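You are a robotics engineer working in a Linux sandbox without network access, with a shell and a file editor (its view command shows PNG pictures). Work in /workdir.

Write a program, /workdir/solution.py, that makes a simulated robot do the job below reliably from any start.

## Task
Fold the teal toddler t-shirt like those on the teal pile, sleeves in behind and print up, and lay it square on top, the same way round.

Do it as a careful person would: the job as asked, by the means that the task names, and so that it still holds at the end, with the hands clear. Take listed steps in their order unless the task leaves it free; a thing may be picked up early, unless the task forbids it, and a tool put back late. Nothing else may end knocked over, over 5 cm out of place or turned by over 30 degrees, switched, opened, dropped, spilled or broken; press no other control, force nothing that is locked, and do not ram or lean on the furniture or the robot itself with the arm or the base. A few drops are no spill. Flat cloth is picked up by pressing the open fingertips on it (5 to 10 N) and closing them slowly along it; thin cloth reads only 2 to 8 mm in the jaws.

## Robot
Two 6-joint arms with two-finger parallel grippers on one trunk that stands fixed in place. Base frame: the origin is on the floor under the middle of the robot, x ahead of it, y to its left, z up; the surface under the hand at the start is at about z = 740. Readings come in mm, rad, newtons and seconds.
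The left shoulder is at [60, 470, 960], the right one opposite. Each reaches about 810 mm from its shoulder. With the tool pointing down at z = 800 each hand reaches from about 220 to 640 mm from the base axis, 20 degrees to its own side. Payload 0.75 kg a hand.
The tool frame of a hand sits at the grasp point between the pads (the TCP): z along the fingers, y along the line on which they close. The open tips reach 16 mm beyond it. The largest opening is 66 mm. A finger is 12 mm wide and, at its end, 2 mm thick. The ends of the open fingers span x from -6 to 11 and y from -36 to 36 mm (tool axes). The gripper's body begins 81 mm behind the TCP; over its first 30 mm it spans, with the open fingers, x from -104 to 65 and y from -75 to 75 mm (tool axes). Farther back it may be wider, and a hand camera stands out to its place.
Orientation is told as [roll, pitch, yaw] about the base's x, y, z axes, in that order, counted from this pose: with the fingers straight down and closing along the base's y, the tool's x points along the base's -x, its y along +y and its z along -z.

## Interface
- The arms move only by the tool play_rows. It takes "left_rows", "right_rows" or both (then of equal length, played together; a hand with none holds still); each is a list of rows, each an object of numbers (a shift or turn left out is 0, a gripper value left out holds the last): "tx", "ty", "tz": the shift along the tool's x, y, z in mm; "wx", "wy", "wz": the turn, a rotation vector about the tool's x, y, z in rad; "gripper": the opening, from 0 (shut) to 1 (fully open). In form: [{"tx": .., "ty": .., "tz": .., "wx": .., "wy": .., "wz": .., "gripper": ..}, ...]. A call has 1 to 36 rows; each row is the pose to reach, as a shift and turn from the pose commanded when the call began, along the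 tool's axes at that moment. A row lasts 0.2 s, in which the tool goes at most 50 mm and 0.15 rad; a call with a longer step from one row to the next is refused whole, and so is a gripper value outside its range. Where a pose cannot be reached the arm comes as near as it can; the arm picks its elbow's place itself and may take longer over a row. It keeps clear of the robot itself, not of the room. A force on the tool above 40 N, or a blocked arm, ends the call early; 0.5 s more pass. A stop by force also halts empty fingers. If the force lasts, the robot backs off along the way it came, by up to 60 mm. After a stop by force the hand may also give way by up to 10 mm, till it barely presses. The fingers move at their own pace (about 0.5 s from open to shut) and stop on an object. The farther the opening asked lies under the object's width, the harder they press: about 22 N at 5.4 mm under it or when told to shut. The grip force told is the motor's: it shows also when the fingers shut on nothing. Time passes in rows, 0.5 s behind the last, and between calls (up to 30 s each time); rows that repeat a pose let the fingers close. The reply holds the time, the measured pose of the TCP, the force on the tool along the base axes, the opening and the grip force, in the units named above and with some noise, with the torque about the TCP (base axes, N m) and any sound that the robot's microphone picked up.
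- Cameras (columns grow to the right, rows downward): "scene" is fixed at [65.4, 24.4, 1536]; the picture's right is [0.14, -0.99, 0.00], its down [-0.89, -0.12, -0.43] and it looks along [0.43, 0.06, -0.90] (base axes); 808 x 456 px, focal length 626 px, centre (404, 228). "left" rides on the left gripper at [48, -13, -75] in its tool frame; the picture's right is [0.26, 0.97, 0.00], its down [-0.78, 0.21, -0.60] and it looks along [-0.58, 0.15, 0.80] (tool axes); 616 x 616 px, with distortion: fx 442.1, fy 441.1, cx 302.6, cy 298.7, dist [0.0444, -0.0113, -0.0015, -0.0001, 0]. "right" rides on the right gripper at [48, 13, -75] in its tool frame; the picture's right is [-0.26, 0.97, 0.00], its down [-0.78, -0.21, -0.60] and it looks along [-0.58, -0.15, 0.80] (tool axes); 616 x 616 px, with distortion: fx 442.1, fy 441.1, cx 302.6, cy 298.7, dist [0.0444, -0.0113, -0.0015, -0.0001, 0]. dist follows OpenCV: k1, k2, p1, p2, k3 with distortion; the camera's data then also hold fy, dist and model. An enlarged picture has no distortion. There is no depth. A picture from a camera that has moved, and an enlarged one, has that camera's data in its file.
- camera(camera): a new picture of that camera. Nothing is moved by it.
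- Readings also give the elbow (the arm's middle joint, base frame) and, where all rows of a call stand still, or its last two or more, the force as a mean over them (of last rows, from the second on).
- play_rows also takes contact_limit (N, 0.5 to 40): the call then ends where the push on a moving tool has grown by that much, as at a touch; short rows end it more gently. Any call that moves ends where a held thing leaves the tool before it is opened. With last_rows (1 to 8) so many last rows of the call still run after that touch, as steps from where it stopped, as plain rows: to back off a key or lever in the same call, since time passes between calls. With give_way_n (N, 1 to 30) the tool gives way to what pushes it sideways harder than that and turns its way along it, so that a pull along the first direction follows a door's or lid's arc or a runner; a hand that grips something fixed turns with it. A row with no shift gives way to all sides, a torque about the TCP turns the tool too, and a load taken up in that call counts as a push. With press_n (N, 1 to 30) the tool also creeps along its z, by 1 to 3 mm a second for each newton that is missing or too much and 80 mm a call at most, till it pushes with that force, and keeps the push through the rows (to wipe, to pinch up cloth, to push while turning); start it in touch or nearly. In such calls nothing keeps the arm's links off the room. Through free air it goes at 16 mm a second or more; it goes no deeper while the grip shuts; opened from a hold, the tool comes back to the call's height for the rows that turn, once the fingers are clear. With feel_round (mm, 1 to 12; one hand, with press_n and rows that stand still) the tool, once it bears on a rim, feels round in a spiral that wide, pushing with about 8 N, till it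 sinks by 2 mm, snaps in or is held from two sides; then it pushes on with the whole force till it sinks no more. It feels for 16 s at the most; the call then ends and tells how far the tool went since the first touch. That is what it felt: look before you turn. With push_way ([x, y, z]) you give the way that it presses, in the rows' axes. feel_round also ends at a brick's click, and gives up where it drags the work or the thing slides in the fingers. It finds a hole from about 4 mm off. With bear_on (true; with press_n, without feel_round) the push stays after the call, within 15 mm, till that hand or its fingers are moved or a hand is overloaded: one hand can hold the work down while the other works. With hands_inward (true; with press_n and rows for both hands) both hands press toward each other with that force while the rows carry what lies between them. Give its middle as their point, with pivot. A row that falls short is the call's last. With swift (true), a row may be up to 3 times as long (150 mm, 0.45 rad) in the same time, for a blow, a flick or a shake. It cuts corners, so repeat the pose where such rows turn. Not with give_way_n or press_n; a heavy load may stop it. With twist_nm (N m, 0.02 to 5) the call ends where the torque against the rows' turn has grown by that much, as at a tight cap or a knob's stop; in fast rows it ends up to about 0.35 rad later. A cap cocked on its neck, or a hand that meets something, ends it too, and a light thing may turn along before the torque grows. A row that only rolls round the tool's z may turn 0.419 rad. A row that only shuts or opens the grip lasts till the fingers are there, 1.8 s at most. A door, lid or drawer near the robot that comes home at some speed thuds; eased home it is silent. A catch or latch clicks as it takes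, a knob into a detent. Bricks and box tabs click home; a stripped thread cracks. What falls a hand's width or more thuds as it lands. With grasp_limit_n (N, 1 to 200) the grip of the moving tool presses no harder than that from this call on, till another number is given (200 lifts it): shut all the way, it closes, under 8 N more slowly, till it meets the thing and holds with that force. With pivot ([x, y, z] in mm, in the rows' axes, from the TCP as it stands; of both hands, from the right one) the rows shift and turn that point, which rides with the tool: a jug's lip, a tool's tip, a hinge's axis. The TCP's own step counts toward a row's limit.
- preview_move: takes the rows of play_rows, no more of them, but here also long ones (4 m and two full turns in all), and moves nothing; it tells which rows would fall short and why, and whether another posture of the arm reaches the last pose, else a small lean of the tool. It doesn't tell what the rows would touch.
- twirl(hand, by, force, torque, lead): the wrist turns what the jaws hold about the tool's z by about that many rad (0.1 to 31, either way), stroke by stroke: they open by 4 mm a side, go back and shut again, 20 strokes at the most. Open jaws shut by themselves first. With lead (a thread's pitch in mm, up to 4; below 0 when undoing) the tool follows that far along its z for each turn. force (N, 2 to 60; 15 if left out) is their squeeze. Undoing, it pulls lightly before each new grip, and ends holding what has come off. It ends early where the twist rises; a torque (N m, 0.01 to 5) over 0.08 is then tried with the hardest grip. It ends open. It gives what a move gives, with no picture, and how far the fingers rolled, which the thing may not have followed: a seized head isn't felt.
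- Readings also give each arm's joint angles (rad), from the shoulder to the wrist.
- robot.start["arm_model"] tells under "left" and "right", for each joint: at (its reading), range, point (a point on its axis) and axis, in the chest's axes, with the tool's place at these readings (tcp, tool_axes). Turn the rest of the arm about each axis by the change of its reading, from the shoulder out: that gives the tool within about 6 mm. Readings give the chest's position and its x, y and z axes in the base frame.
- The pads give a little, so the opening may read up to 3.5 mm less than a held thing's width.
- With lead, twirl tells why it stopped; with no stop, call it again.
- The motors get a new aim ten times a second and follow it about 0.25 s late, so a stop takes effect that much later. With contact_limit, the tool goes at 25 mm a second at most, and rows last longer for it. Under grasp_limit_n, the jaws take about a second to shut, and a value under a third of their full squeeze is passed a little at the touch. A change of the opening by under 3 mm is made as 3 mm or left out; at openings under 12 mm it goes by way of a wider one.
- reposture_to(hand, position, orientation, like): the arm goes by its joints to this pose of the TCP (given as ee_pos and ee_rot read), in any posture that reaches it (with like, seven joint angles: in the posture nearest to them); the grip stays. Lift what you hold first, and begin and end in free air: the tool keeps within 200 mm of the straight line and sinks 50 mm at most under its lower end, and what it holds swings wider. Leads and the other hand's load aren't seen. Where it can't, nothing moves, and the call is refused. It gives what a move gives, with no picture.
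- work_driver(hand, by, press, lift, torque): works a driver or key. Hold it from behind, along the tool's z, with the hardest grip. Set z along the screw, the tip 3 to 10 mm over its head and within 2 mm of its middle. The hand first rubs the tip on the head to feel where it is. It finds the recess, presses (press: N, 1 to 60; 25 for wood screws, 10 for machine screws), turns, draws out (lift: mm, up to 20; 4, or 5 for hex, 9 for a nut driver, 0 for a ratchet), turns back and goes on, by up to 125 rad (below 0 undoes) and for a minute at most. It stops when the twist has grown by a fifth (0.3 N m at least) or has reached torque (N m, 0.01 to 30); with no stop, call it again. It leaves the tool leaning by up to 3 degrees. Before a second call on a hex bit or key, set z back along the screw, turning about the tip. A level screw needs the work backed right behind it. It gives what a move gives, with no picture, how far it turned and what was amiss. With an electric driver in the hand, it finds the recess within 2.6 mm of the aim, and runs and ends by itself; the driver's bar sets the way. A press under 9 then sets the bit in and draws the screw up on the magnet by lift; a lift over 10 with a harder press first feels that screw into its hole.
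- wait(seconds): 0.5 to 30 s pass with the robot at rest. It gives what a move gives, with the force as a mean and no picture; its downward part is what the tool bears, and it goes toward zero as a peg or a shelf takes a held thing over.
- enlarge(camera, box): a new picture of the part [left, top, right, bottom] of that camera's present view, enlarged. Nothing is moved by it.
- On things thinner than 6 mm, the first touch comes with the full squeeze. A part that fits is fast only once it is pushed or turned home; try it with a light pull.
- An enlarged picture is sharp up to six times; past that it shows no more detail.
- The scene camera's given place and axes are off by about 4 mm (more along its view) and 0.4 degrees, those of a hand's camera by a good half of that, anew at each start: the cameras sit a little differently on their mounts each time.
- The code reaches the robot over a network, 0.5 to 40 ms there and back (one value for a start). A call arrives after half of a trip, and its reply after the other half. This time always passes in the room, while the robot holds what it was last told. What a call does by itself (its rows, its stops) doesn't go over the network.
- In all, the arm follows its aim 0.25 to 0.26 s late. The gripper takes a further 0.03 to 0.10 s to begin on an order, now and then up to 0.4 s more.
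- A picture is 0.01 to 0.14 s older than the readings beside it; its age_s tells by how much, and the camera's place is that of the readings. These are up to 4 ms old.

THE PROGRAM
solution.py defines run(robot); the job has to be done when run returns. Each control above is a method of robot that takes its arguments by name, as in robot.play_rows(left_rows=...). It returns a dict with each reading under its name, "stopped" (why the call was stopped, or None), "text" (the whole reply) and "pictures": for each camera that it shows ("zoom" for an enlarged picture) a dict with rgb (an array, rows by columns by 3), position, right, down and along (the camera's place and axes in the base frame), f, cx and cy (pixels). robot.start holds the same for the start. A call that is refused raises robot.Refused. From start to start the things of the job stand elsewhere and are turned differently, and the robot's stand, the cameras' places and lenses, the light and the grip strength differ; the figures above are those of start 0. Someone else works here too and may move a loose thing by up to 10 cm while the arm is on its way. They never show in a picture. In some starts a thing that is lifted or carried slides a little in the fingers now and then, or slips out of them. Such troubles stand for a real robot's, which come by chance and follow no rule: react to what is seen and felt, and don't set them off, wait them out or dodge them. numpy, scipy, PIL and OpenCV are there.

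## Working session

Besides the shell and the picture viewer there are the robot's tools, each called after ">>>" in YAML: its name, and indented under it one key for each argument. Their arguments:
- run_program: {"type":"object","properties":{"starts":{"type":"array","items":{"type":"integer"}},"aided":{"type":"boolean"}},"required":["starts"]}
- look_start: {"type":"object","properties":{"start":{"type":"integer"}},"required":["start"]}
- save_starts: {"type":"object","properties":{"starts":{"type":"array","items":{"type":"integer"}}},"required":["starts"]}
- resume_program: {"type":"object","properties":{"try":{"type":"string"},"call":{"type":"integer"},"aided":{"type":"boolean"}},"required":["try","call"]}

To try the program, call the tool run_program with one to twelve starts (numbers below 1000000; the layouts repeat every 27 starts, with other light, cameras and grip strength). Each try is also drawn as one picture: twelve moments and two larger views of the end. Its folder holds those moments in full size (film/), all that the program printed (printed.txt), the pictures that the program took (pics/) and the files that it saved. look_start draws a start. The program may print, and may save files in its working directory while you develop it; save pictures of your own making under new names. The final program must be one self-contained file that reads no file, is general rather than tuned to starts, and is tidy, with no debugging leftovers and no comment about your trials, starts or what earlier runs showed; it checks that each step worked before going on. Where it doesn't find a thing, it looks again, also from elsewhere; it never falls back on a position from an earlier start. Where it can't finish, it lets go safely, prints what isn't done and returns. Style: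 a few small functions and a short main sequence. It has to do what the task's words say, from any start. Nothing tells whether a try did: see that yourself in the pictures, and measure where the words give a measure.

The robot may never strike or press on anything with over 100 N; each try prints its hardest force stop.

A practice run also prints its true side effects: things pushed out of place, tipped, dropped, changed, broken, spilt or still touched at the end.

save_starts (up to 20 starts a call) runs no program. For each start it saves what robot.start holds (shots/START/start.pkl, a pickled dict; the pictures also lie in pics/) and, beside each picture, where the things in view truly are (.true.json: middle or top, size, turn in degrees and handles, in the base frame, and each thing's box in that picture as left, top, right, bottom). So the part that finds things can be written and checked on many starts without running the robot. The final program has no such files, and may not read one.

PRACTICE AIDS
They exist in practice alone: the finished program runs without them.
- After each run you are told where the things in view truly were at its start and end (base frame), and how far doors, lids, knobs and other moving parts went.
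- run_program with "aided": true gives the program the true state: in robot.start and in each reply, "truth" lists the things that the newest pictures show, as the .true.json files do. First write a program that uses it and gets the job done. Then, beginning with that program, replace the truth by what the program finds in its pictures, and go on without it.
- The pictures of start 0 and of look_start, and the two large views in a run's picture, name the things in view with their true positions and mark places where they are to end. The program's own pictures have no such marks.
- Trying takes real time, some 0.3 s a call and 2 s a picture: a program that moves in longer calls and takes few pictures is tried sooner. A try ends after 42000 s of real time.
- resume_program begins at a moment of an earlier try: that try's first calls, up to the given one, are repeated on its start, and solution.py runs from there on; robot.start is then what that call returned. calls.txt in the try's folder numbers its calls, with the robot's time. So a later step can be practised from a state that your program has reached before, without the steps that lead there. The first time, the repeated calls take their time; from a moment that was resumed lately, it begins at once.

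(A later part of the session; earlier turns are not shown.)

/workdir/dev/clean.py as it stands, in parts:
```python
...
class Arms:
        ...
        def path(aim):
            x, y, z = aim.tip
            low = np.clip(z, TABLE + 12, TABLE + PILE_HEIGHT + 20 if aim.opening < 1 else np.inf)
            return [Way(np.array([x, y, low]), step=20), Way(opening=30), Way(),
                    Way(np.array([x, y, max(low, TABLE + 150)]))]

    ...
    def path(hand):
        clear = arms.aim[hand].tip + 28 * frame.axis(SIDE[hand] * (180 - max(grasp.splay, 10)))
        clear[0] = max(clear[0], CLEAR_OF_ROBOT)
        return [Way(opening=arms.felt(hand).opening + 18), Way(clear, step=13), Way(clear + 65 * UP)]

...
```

View /workdir/m.png

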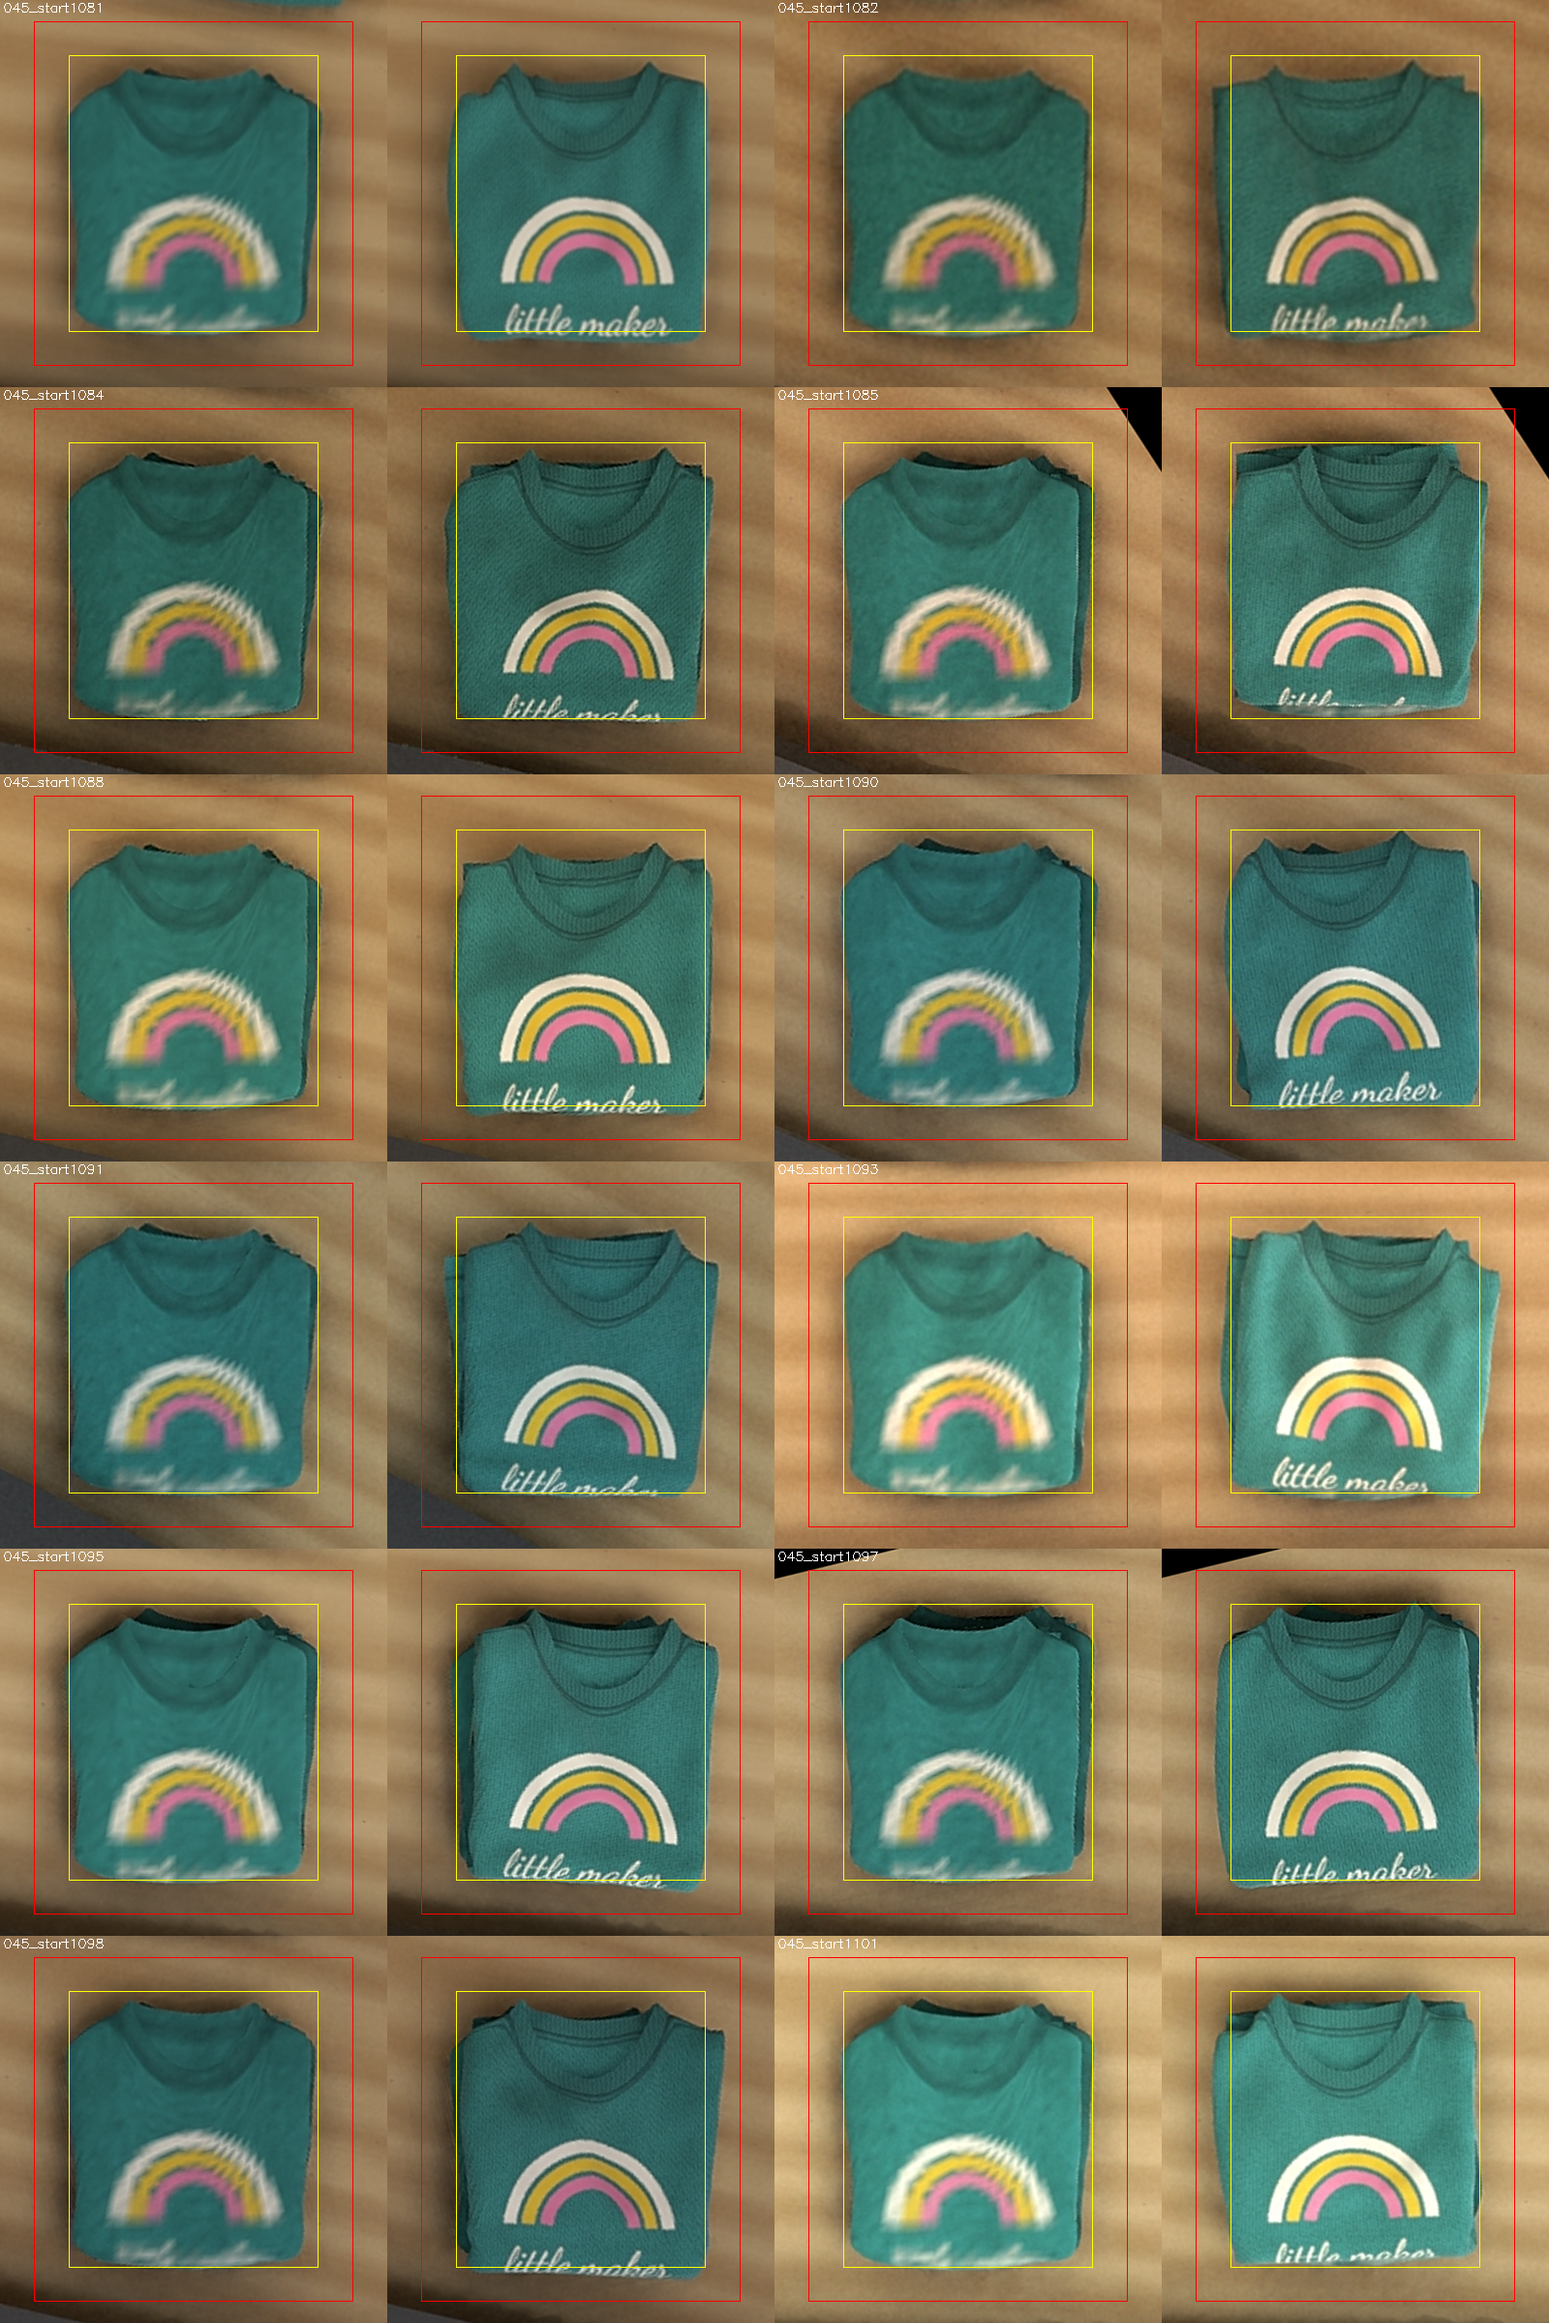

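```bash
cd /workdir && awk '{printf "%s:%s%s ", $1, $2, ($4=="camera"?"C":"")}' runs/045_start1097/calls.txt | fold -w 230; echo; ls runs/045_start1097/pics/*.png | xargs -n1 basename | sed 's/.png//' | paste -sd' '; ls runs/045_start1098/pics/*.png | xargs -n1 basename | sed 's/.png//' | paste -sd' '
python3 - <<'E'
import glob,cv2,numpy as np,os
ims=[]
for d in sorted(glob.glob('/workdir/runs/045_start*')):
    f=sorted(glob.glob(d+'/pics/*.png'))[-1]
    im=np.ascontiguousarray(cv2.resize(cv2.imread(f)[::-1,::-1],(400,400),interpolation=cv2.INTER_AREA))
    cv2.putText(im,d[-4:]+' '+os.path.basename(f)[:-4],(3,14),0,.5,(0,255,255),1); ims.append(im)
cv2.imwrite('/workdir/m.png',np.vstack([np.hstack(ims[i:i+4]) for i in (0,4,8)]))
E
```

```text
1:2.6 2:2.6C 3:5.7 4:5.7C 5:7.5 6:7.5C 7:10.8 8:10.9C 9:13.8 10:13.8C 11:15.5 12:18.2 13:20.1 14:20.2C 15:20.8C 16:24.3 17:24.3C 18:26.0 19:28.3 20:30.7 21:30.8C 22:31.4C 23:34.9 24:34.9C 25:35.0C 26:36.6 27:37.5 28:38.5 29:40.0 3
0:42.0 31:43.9 32:46.4 33:46.5C 34:47.2C 35:50.1 36:50.1C 37:50.3C 38:52.0 39:53.0 40:54.5 41:58.5 42:60.5 43:64.5 44:64.5C 45:65.2C 46:68.4 47:68.4C 48:68.5C 49:70.1 50:71.6 51:73.5 52:75.5 53:78.2 54:78.2C 55:78.9C 56:81.7 57:81
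.7C 58:81.8C 59:83.6 60:85.1 61:88.7 62:95.7 63:99.0 64:99.0C 65:99.6C 66:102.7 67:102.8C 68:104.4 69:106.3 70:108.6 71:108.7C 72:109.0C 73:112.2 74:112.2C 75:112.3C 76:112.3C 77:114.2 78:121.0 79:123.5 80:123.5C 81:126.7 82:126.7
C 83:126.8C 84:126.8C 85:128.7 86:130.4 87:133.4 88:133.4C 89:138.0 90:140.3 91:142.1 92:144.7 93:144.7C 94:147.7 95:147.7C 96:149.3 97:151.8 98:154.7 99:154.7C 100:157.7 101:157.8C 102:159.3 103:164.1 104:166.7 105:166.7C 106:169
.7 107:169.7C 108:171.3 109:176.2 110:178.7 111:178.8C 112:179.0C 113:181.8 114:181.9C 115:183.4 116:186.4 117:188.9 118:189.0C 119:189.8 120:189.8C 121:192.7 122:192.7C 123:195.5 124:198.7 125:198.8C 126:199.9 127:206.3 128:207.2
 129:208.0 130:208.9 131:209.8 132:210.8 133:211.9 134:212.8 135:213.9 136:214.8 137:215.7 138:216.7 139:217.6 140:218.5 141:219.5 142:220.4 143:221.3 144:222.3 145:223.2 146:224.1 147:225.1 148:226.0 149:226.9 150:231.3 151:233.6
 152:233.6C 153:233.8C 154:234.0C 155:234.8 156:234.8C 157:237.5 158:237.6C 159:240.1 160:243.2 161:243.2C 162:243.3C 163:243.3C 164:245.5 165:247.2 166:253.0 167:253.0C 168:253.9 169:255.9 170:257.4 171:259.8 172:259.8C 173:259.9
C 174:260.9 175:267.3 176:268.0 177:269.0 178:270.0 179:270.9 180:271.9 181:272.8 182:273.8 183:274.7 184:275.6 185:276.6 186:280.9 187:284.1 188:286.7 189:286.7C 190:287.7 191:293.2 192:294.2 193:294.9 194:295.9 195:296.8 196:297
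.7 197:298.7 198:299.6 199:300.5 200:301.5 201:302.4 202:303.4 203:304.4 204:305.3 205:306.2 206:307.2 207:308.1 208:309.1 209:312.6 210:314.3 211:314.3C 212:316.0 213:319.0 
000_left 000_right 000_scene 002_scene 004_right 006_right 009_scene 011_scene 016_scene 017_scene 019_scene 024_scene 025_scene 027_scene 028_left 038_scene 039_scene 041_scene 042_left 051_scene 052_scene 054_scene 055_right 062_scene 063_scene 065_scene 066_right 074_scene 075_scene 077_scene 082_scene 083_scene 085_scene 086_left 087_right 092_scene 094_scene 095_left 096_right 101_scene 107_scene 109_scene 113_scene 115_scene 120_scene 122_scene 127_scene 128_scene 130_scene 134_scene 136_scene 138_right 141_right 171_scene 172_scene 173_scene 175_scene 177_left 180_scene 181_left 182_right 186_scene 191_scene 192_scene 209_right 233_right
000_left 000_right 000_scene 002_scene 004_right 006_right 009_scene 011_scene 016_scene 017_scene 019_scene 024_scene 025_scene 027_scene 028_left 036_scene 037_scene 039_scene 040_left 048_scene 049_scene 051_scene 052_right 059_scene 060_scene 062_scene 063_right 072_scene 073_scene 075_scene 080_scene 081_scene 083_scene 084_left 085_right 090_scene 096_scene 098_scene 103_scene 105_scene 110_scene 112_scene 117_scene 118_scene 120_scene 124_scene 126_right 152_scene 153_scene 154_scene 156_scene 157_left 158_right 162_scene 167_scene 168_scene 185_right 205_right
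```

View /workdir/runs/045_start1097/film.png

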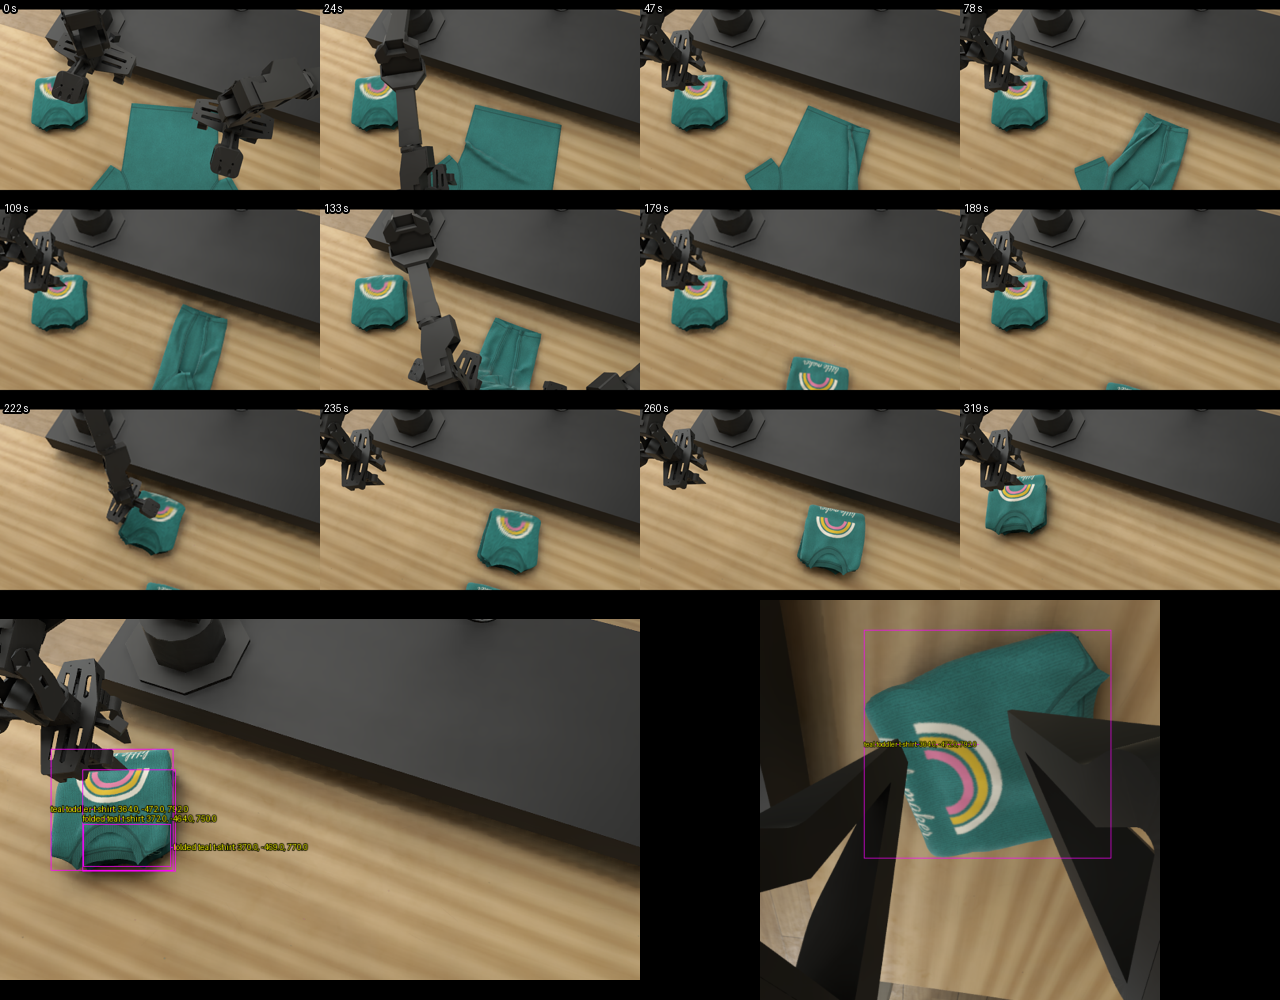

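View /workdir/m.png

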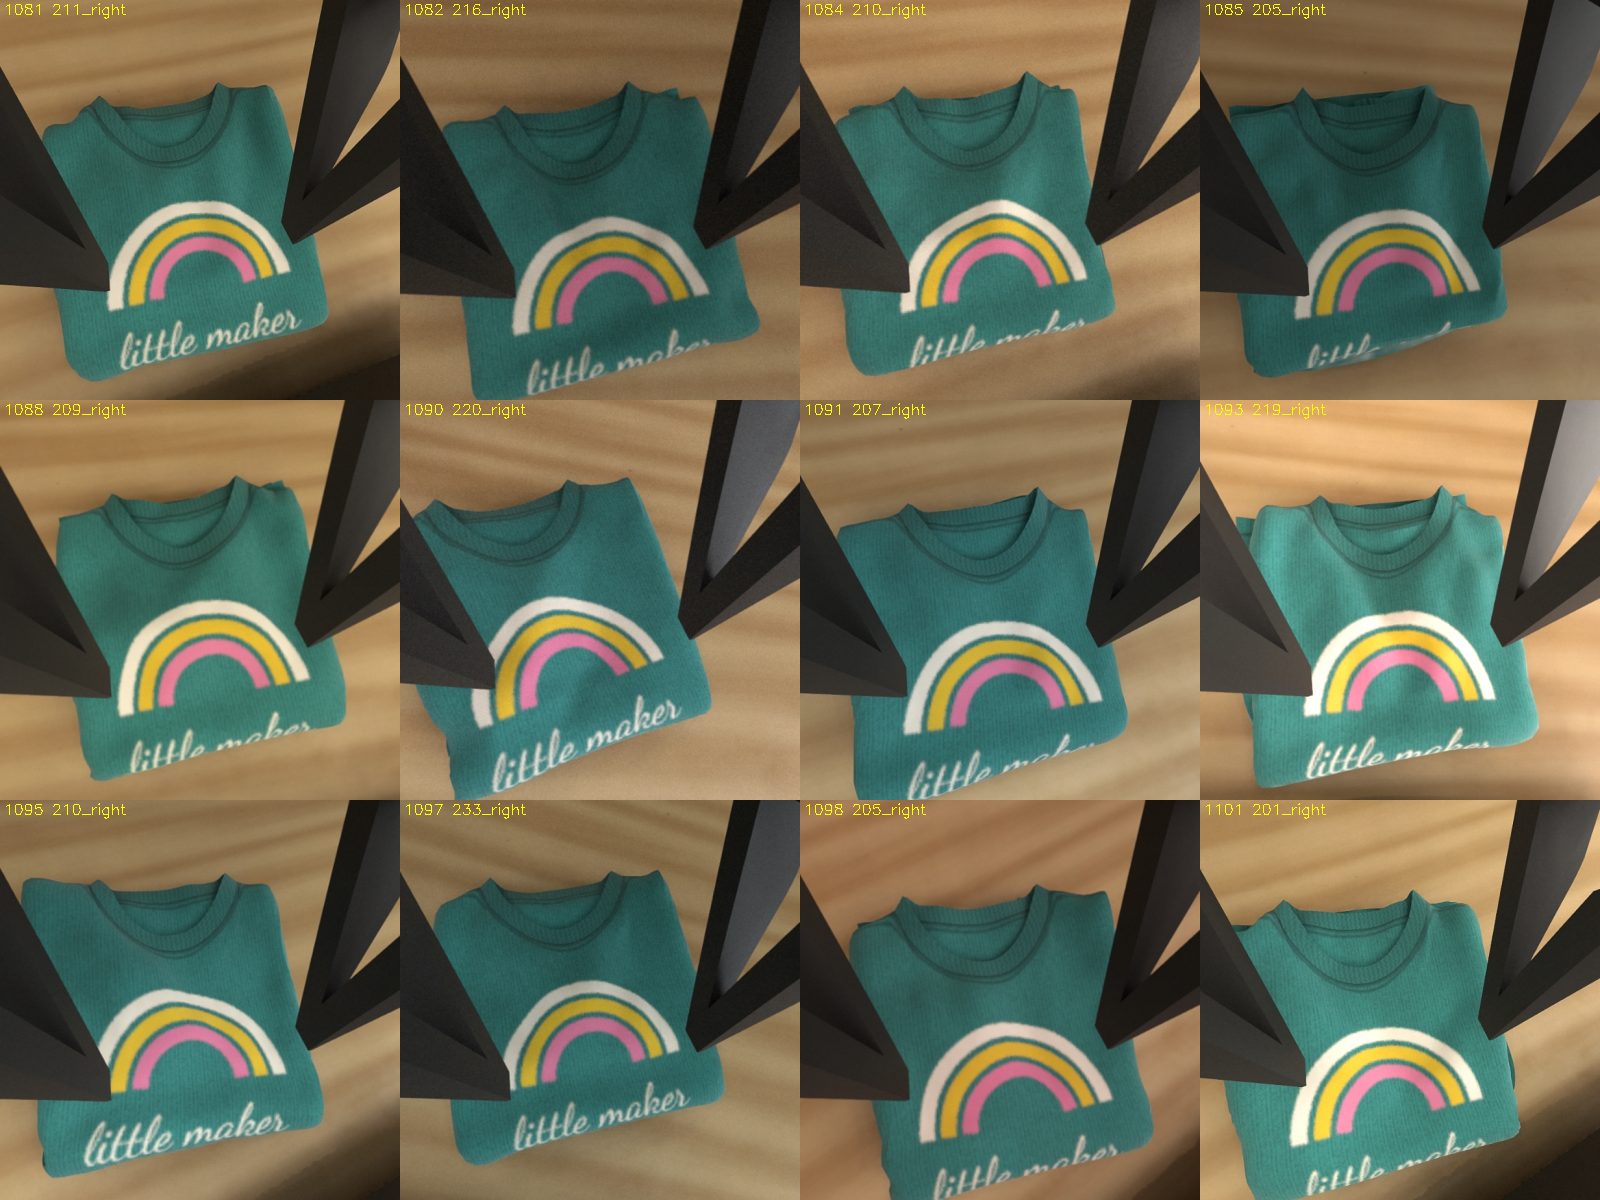

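```bash
cd /workdir && cat > /tmp/t45.py <<'E'
import numpy as np
D={1081:((320,-409,-94),(319,-409),[(409,-395),(397,-452)],(417,-422),(333,-406,-97)),
1082:((424,-363,-79),(409,-375),[(488,-319),(498,-395)],(502,-363),(419,-378,-84)),
1084:((357,-430,-92),(359,-423),[(446,-418),(449,-466)],(451,-444),(369,-423,-95)),
1085:((454,-430,-81),(450,-416),[(540,-374),(547,-419)],(540,-418),(449,-411,-83)),
1088:((369,-359,-86),(364,-372),[(457,-340),(452,-401)],(458,-372),(379,-365,-89)),
1090:((440,-383,-74),(428,-362),[(499,-330),(509,-353)],(517,-317),(438,-353,-72)),
1091:((446,-387,-96),(435,-380),[(518,-363),(527,-408)],(527,-407),(446,-382,-96)),
1093:((333,-415,-75),(321,-420),[(395,-365),(412,-428)],(413,-415),(329,-412,-79)),
1095:((339,-398,-101),(344,-389),[(427,-387),(418,-438)],(434,-421),(354,-384,-101)),
1097:((357,-478,-64),(364,-472),[(433,-413),(445,-459)],(454,-433),(370,-469,-67)),
1098:((385,-397,-110),(364,-402),[(456,-410),(428,-456)],(452,-438),(380,-401,-112)),
1101:((334,-344,-104),(323,-331),[(416,-327),(399,-391)],(413,-360),(325,-334,-108))}
for k,(p0,m,h,n,p) in D.items():
    a=np.radians(p[2]+90); R=np.array([[np.cos(a),np.sin(a)],[-np.sin(a),np.cos(a)]]); L=lambda q:np.round(R@(np.array(q)-p[:2])).astype(int)
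    print(k,'mid',L(m),'hem',L(h[0]),L(h[1]),'neck',L(n),'pile moved',round(np.hypot(p[0]-p0[0],p[1]-p0[1])),p[2]-p0[2])
E
python3 /tmp/t45.py
```

```text
1081 mid [-14  -5] hem [74 20] [ 69 -38] neck [85 -6] pile moved 13 -3
1082 mid [-10   4] hem [75 51] [ 77 -25] neck [84  6] pile moved 16 -5
1084 mid [-10  -1] hem [76 12] [ 83 -36] neck [ 84 -14] pile moved 14 -3
1085 mid [ 0 -5] hem [95 26] [ 96 -20] neck [ 89 -18] pile moved 20 -2
1088 mid [-15  -7] hem [78 24] [ 72 -37] neck [79 -8] pile moved 12 -3
1090 mid [-12  -5] hem [65  3] [ 68 -22] neck [86 10] pile moved 30 2
1091 mid [-11   1] hem [70 26] [ 83 -17] neck [ 83 -16] pile moved 5 0
1093 mid [-9 -6] hem [74 34] [ 78 -32] neck [ 82 -19] pile moved 5 -4
1095 mid [-9 -7] hem [72 11] [ 73 -41] neck [ 86 -21] pile moved 21 0
1097 mid [-7  0] hem [80 27] [ 73 -20] neck [91  0] pile moved 16 -3
1098 mid [-14  -7] hem [74 20] [ 65 -33] neck [81 -7] pile moved 6 -2
1101 mid [-3  2] hem [84 35] [ 88 -31] neck [92  2] pile moved 13 -4
```

>>> run_program:
  starts: [1107,1110,1114,1116,1119,1123,1126,1127,1129,1130,1131,1132]

```text
start 1107: the program ran to its end; ended at 298 s after 199 calls; force stops 0; side effects: none; picture: runs/046_start1107/film.png
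truly, at the start (base frame, mm): teal toddler t-shirt middle [439.0, 88.0, 742.0], its own corners (two of the hem, then the upper outer ends) [[215.0, -33.0, 742.0], [256.0, 265.0, 743.0], [570.0, 303.0, 743.0], [508.0, -153.0, 743.0]], the middle of its top edge [617.0, 64.0, 742.0], 100% lying open; folded teal t-shirt middle [376.0, -301.0, 770.0], turned -104.0 degrees; folded teal t-shirt middle [381.0, -298.0, 750.0], turned -107.0 degrees
truly, at the end (base frame, mm): teal toddler t-shirt middle [346.0, -315.0, 793.0], its own corners (two of the hem, then the upper outer ends) [[421.0, -334.0, 789.0], [411.0, -374.0, 791.0], [357.0, -320.0, 791.0], [329.0, -260.0, 789.0]], the middle of its top edge [439.0, -344.0, 784.0], 29% lying open; folded teal t-shirt middle [364.0, -315.0, 770.0], turned -107.0 degrees; folded teal t-shirt middle [368.0, -318.0, 750.0], turned -107.0 degrees

start 1110: the program ran to its end; ended at 312 s after 209 calls; force stops 0; side effects: none; picture: runs/046_start1110/film.png
truly, at the start (base frame, mm): teal toddler t-shirt middle [435.0, -54.0, 742.0], its own corners (two of the hem, then the upper outer ends) [[220.0, -191.0, 742.0], [241.0, 110.0, 742.0], [551.0, 168.0, 743.0], [520.0, -291.0, 743.0]], the middle of its top edge [614.0, -67.0, 742.0], 100% lying open; folded teal t-shirt middle [339.0, -520.0, 770.0], turned -61.0 degrees; folded teal t-shirt middle [339.0, -513.0, 750.0], turned -63.0 degrees
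truly, at the end (base frame, mm): teal toddler t-shirt middle [331.0, -558.0, 792.0], its own corners (two of the hem, then the upper outer ends) [[396.0, -500.0, 790.0], [411.0, -543.0, 790.0], [366.0, -626.0, 787.0], [285.0, -521.0, 789.0]], the middle of its top edge [424.0, -520.0, 783.0], 30% lying open; folded teal t-shirt middle [337.0, -548.0, 770.0], turned -68.0 degrees; folded teal t-shirt middle [341.0, -544.0, 750.0], turned -68.0 degrees

start 1114: the program ran to its end; ended at 149 s after 101 calls; force stops 0; side effects: none; picture: runs/046_start1114/film.png
truly, at the start (base frame, mm): teal toddler t-shirt middle [454.0, 134.0, 742.0], its own corners (two of the hem, then the upper outer ends) [[307.0, -72.0, 742.0], [213.0, 214.0, 743.0], [479.0, 385.0, 743.0], [622.0, -53.0, 743.0]], the middle of its top edge [626.0, 190.0, 742.0], 100% lying open; folded teal t-shirt middle [421.0, -275.0, 770.0], turned -58.0 degrees; folded teal t-shirt middle [421.0, -270.0, 750.0], turned -61.0 degrees
truly, at the end (base frame, mm): teal toddler t-shirt middle [459.0, 93.0, 745.0], its own corners (two of the hem, then the upper outer ends) [[304.0, -83.0, 742.0], [279.0, 211.0, 744.0], [452.0, 278.0, 744.0], [613.0, -66.0, 742.0]], the middle of its top edge [614.0, 172.0, 742.0], 82% lying open; folded teal t-shirt middle [409.0, -271.0, 770.0], turned -54.0 degrees; folded teal t-shirt middle [419.0, -281.0, 750.0], turned -56.0 degrees
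The shirt is not folded neatly on the pile: the open shirt is not to be seen

start 1116: the program ran to its end; ended at 316 s after 213 calls; force stops 0; side effects: none; picture: runs/046_start1116/film.png
truly, at the start (base frame, mm): teal toddler t-shirt middle [438.0, 72.0, 742.0], its own corners (two of the hem, then the upper outer ends) [[192.0, 8.0, 742.0], [303.0, 288.0, 742.0], [617.0, 249.0, 743.0], [448.0, -179.0, 743.0]], the middle of its top edge [606.0, 6.0, 742.0], 100% lying open; folded teal t-shirt middle [463.0, -377.0, 770.0], turned -70.0 degrees; folded teal t-shirt middle [466.0, -366.0, 750.0], turned -73.0 degrees
truly, at the end (base frame, mm): teal toddler t-shirt middle [451.0, -390.0, 792.0], its own corners (two of the hem, then the upper outer ends) [[522.0, -328.0, 789.0], [541.0, -396.0, 789.0], [461.0, -416.0, 786.0], [432.0, -365.0, 786.0]], the middle of its top edge [537.0, -362.0, 787.0], 30% lying open; folded teal t-shirt middle [459.0, -396.0, 770.0], turned -76.0 degrees; folded teal t-shirt middle [462.0, -383.0, 750.0], turned -76.0 degrees
The shirt is not folded neatly on the pile: it sticks out over the pile's edge

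start 1119: the program ran to its end; ended at 293 s after 196 calls; force stops 0; side effects: none; picture: runs/046_start1119/film.png
truly, at the start (base frame, mm): teal toddler t-shirt middle [415.0, -52.0, 742.0], its own corners (two of the hem, then the upper outer ends) [[242.0, -239.0, 742.0], [185.0, 57.0, 742.0], [470.0, 193.0, 743.0], [558.0, -259.0, 743.0]], the middle of its top edge [591.0, -17.0, 742.0], 100% lying open; folded teal t-shirt middle [394.0, -474.0, 770.0], turned -93.0 degrees; folded teal t-shirt middle [400.0, -469.0, 750.0], turned -95.0 degrees
truly, at the end (base frame, mm): teal toddler t-shirt middle [392.0, -469.0, 792.0], its own corners (two of the hem, then the upper outer ends) [[485.0, -453.0, 790.0], [469.0, -475.0, 790.0], [423.0, -425.0, 801.0], [385.0, -457.0, 786.0]], the middle of its top edge [484.0, -480.0, 789.0], 28% lying open; folded teal t-shirt middle [406.0, -464.0, 770.0], turned -93.0 degrees; folded teal t-shirt middle [412.0, -467.0, 750.0], turned -93.0 degrees

start 1123: the program ran to its end; ended at 300 s after 196 calls; force stops 0; side effects: none; picture: runs/046_start1123/film.png
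truly, at the start (base frame, mm): teal toddler t-shirt middle [422.0, 110.0, 742.0], its own corners (two of the hem, then the upper outer ends) [[264.0, -88.0, 742.0], [185.0, 202.0, 743.0], [460.0, 359.0, 743.0], [580.0, -85.0, 743.0]], the middle of its top edge [596.0, 157.0, 742.0], 100% lying open; folded teal t-shirt middle [357.0, -259.0, 770.0], turned -67.0 degrees; folded teal t-shirt middle [359.0, -248.0, 750.0], turned -69.0 degrees
truly, at the end (base frame, mm): teal toddler t-shirt middle [362.0, -273.0, 792.0], its own corners (two of the hem, then the upper outer ends) [[435.0, -211.0, 790.0], [455.0, -271.0, 790.0], [372.0, -262.0, 799.0], [328.0, -241.0, 790.0]], the middle of its top edge [451.0, -250.0, 792.0], 29% lying open; folded teal t-shirt middle [382.0, -267.0, 750.0], turned -73.0 degrees

start 1126: the program ran to its end; ended at 290 s after 193 calls; force stops 0; side effects: none; picture: runs/046_start1126/film.png
truly, at the start (base frame, mm): teal toddler t-shirt middle [442.0, 53.0, 742.0], its own corners (two of the hem, then the upper outer ends) [[237.0, -98.0, 742.0], [236.0, 203.0, 743.0], [542.0, 284.0, 743.0], [544.0, -177.0, 743.0]], the middle of its top edge [622.0, 54.0, 742.0], 100% lying open; folded teal t-shirt middle [437.0, -449.0, 770.0], turned -104.0 degrees; folded teal t-shirt middle [441.0, -446.0, 750.0], turned -107.0 degrees
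truly, at the end (base frame, mm): teal toddler t-shirt middle [434.0, -435.0, 792.0], its own corners (two of the hem, then the upper outer ends) [[516.0, -443.0, 789.0], [513.0, -486.0, 790.0], [467.0, -411.0, 798.0], [418.0, -387.0, 798.0]], the middle of its top edge [526.0, -466.0, 788.0], 28% lying open; folded teal t-shirt middle [447.0, -434.0, 770.0], turned -102.0 degrees; folded teal t-shirt middle [455.0, -436.0, 750.0], turned -102.0 degrees

start 1127: the program ran to its end; ended at 312 s after 217 calls; force stops 0; side effects: none; picture: runs/046_start1127/film.png
truly, at the start (base frame, mm): teal toddler t-shirt middle [461.0, -88.0, 742.0], its own corners (two of the hem, then the upper outer ends) [[233.0, -201.0, 742.0], [285.0, 96.0, 742.0], [600.0, 122.0, 743.0], [521.0, -332.0, 743.0]], the middle of its top edge [638.0, -119.0, 742.0], 100% lying open; folded teal t-shirt middle [522.0, -499.0, 770.0], turned -56.0 degrees; folded teal t-shirt middle [522.0, -495.0, 750.0], turned -59.0 degrees
truly, at the end (base frame, mm): teal toddler t-shirt middle [613.0, 1.0, 752.0], its own corners (two of the hem, then the upper outer ends) [[685.0, 35.0, 750.0], [681.0, 12.0, 749.0], [621.0, 4.0, 745.0], [564.0, 52.0, 749.0]], the middle of its top edge [711.0, 20.0, 744.0], 28% lying open; folded teal t-shirt middle [520.0, -523.0, 770.0], turned -62.0 degrees; folded teal t-shirt middle [518.0, -514.0, 750.0], turned -62.0 degrees
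The shirt is not folded neatly on the pile: the cloth's edge is not where it was

start 1129: the program ran to its end; ended at 277 s after 189 calls; force stops 0; side effects: none; picture: runs/046_start1129/film.png
truly, at the start (base frame, mm): teal toddler t-shirt middle [416.0, 67.0, 742.0], its own corners (two of the hem, then the upper outer ends) [[196.0, -62.0, 742.0], [228.0, 238.0, 742.0], [540.0, 285.0, 743.0], [492.0, -173.0, 743.0]], the middle of its top edge [595.0, 48.0, 742.0], 100% lying open; folded teal t-shirt middle [330.0, -363.0, 770.0], turned -97.0 degrees; folded teal t-shirt middle [334.0, -359.0, 750.0], turned -100.0 degrees
truly, at the end (base frame, mm): teal toddler t-shirt middle [310.0, -377.0, 792.0], its own corners (two of the hem, then the upper outer ends) [[397.0, -368.0, 790.0], [377.0, -414.0, 790.0], [297.0, -442.0, 791.0], [303.0, -319.0, 790.0]], the middle of its top edge [409.0, -392.0, 782.0], 29% lying open; folded teal t-shirt middle [325.0, -369.0, 770.0], turned -101.0 degrees; folded teal t-shirt middle [333.0, -372.0, 750.0], turned -101.0 degrees

start 1130: the program ran to its end; ended at 319 s after 210 calls; force stops 0; side effects: none; picture: runs/046_start1130/film.png
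truly, at the start (base frame, mm): teal toddler t-shirt middle [432.0, 3.0, 742.0], its own corners (two of the hem, then the upper outer ends) [[242.0, -166.0, 742.0], [213.0, 134.0, 743.0], [510.0, 242.0, 743.0], [554.0, -216.0, 743.0]], the middle of its top edge [611.0, 21.0, 742.0], 100% lying open; folded teal t-shirt middle [462.0, -442.0, 770.0], turned -67.0 degrees; folded teal t-shirt middle [465.0, -431.0, 750.0], turned -70.0 degrees
truly, at the end (base frame, mm): teal toddler t-shirt middle [431.0, -463.0, 791.0], its own corners (two of the hem, then the upper outer ends) [[492.0, -396.0, 790.0], [516.0, -452.0, 792.0], [447.0, -420.0, 794.0], [433.0, -474.0, 792.0]], the middle of its top edge [516.0, -416.0, 784.0], 29% lying open; folded teal t-shirt middle [442.0, -445.0, 770.0], turned -58.0 degrees; folded teal t-shirt middle [453.0, -443.0, 750.0], turned -58.0 degrees

start 1131: the program ran to its end; ended at 277 s after 187 calls; force stops 0; side effects: none; picture: runs/046_start1131/film.png
truly, at the start (base frame, mm): teal toddler t-shirt middle [412.0, 22.0, 742.0], its own corners (two of the hem, then the upper outer ends) [[196.0, -113.0, 742.0], [219.0, 187.0, 743.0], [530.0, 244.0, 743.0], [495.0, -216.0, 743.0]], the middle of its top edge [591.0, 8.0, 742.0], 100% lying open; folded teal t-shirt middle [365.0, -409.0, 770.0], turned -111.0 degrees; folded teal t-shirt middle [369.0, -407.0, 750.0], turned -114.0 degrees
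truly, at the end (base frame, mm): teal toddler t-shirt middle [350.0, -403.0, 793.0], its own corners (two of the hem, then the upper outer ends) [[428.0, -429.0, 790.0], [413.0, -459.0, 790.0], [351.0, -422.0, 785.0], [325.0, -358.0, 789.0]], the middle of its top edge [443.0, -438.0, 783.0], 29% lying open; folded teal t-shirt middle [368.0, -398.0, 770.0], turned -112.0 degrees; folded teal t-shirt middle [365.0, -401.0, 750.0], turned -112.0 degrees

start 1132: the program ran to its end; ended at 280 s after 187 calls; force stops 0; side effects: none; picture: runs/046_start1132/film.png
truly, at the start (base frame, mm): teal toddler t-shirt middle [409.0, 21.0, 742.0], its own corners (two of the hem, then the upper outer ends) [[213.0, -141.0, 742.0], [195.0, 159.0, 742.0], [496.0, 257.0, 743.0], [523.0, -203.0, 743.0]], the middle of its top edge [589.0, 32.0, 742.0], 100% lying open; folded teal t-shirt middle [425.0, -366.0, 770.0], turned -91.0 degrees; folded teal t-shirt middle [431.0, -361.0, 750.0], turned -94.0 degrees
truly, at the end (base frame, mm): teal toddler t-shirt middle [414.0, -364.0, 792.0], its own corners (two of the hem, then the upper outer ends) [[506.0, -338.0, 791.0], [497.0, -388.0, 789.0], [438.0, -338.0, 795.0], [379.0, -349.0, 786.0]], the middle of its top edge [511.0, -360.0, 788.0], 27% lying open; folded teal t-shirt middle [427.0, -377.0, 770.0], turned -92.0 degrees; folded teal t-shirt middle [429.0, -374.0, 750.0], turned -94.0 degrees
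```

```bash
cd /workdir; cp src/main.py dev/main_045.py; for s in 1114 1127 1116; do echo == $s; ls runs/046_start$s/pics/*.png | xargs -n1 basename | sed 's/.png//' | paste -sd' '; done; awk '{printf "%s:%s%s ", $1, $2, ($4=="camera"?"C":"")}' runs/046_start1114/calls.txt | fold -w 230
```

```text
== 1114
000_left 000_right 000_scene 002_scene 004_right 006_right 024_right 040_scene 042_scene 047_scene 049_scene 051_right 056_scene 058_scene 060_left 064_right 067_scene 069_scene 071_left 076_scene 078_scene 080_left 084_right 087_scene 089_scene 091_left 097_right 100_right 118_right
== 1127
000_left 000_right 000_scene 002_scene 004_right 007_right 009_scene 011_scene 016_scene 017_scene 019_scene 024_scene 025_scene 027_scene 028_left 038_scene 039_scene 041_scene 042_left 051_scene 052_scene 054_scene 055_right 062_scene 063_scene 065_scene 066_right 074_scene 075_scene 077_scene 082_scene 083_scene 085_scene 086_left 087_right 093_scene 099_scene 101_scene 105_scene 107_scene 112_scene 114_scene 119_scene 120_scene 122_scene 126_scene 128_right 159_scene 160_scene 162_scene 166_scene 167_scene 168_scene 170_scene 171_left 172_right 175_scene 176_scene 178_scene 179_left 180_right 183_scene 184_scene 186_scene 187_left 188_right 191_scene 212_right 237_right
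== 1116
000_left 000_right 000_scene 002_scene 004_right 006_right 023_right 025_scene 027_scene 032_scene 033_scene 035_scene 040_scene 041_scene 043_scene 044_left 052_scene 053_scene 055_scene 056_left 064_scene 065_scene 067_scene 068_right 078_scene 079_scene 081_scene 082_right 090_scene 091_scene 093_scene 098_scene 099_scene 101_scene 102_left 103_right 109_scene 115_scene 117_scene 121_scene 123_scene 128_scene 130_scene 135_scene 136_scene 138_scene 142_scene 144_right 171_scene 172_scene 174_scene 178_scene 179_scene 180_scene 182_scene 183_left 184_right 189_scene 194_scene 197_scene 216_right 236_right
1:2.4 2:2.4C 3:5.5 4:5.5C 5:7.2 6:7.2C 7:8.1 8:13.0 9:13.9 10:14.9 11:15.6 12:16.6 13:17.5 14:18.4 15:19.4 16:20.3 17:21.3 18:24.6 19:26.3 20:26.4C 21:27.2 22:32.2 23:33.1 24:34.1 25:34.8 26:35.8 27:36.7 28:37.6 29:38.6 30:39.5 31
:42.8 32:45.3 33:45.3C 34:48.8 35:48.9C 36:50.5 37:54.3 38:56.9 39:56.9C 40:58.1 41:58.2C 42:61.8 43:61.8C 44:64.5 45:66.3 46:68.1 47:68.1C 48:69.3 49:69.3C 50:72.6 51:72.6C 52:75.2 53:78.9 54:78.9C 55:82.2 56:82.2C 57:83.5 58:83.
5C 59:86.3 60:86.4C 61:88.7 62:90.7 63:92.3 64:92.3C 65:93.5 66:93.5C 67:96.7 68:96.8C 69:99.3 70:103.2 71:103.2C 72:106.5 73:106.5C 74:107.8 75:107.8C 76:110.8 77:110.8C 78:113.0 79:114.9 80:116.7 81:120.0 82:120.1C 83:121.1 84:1
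21.1C 85:122.0 86:128.4 87:129.1 88:130.1 89:131.0 90:132.0 91:133.1 92:134.0 93:134.9 94:135.9 95:136.8 96:137.8 97:142.5 98:144.3 99:144.3C 100:146.0 101:149.1 
```

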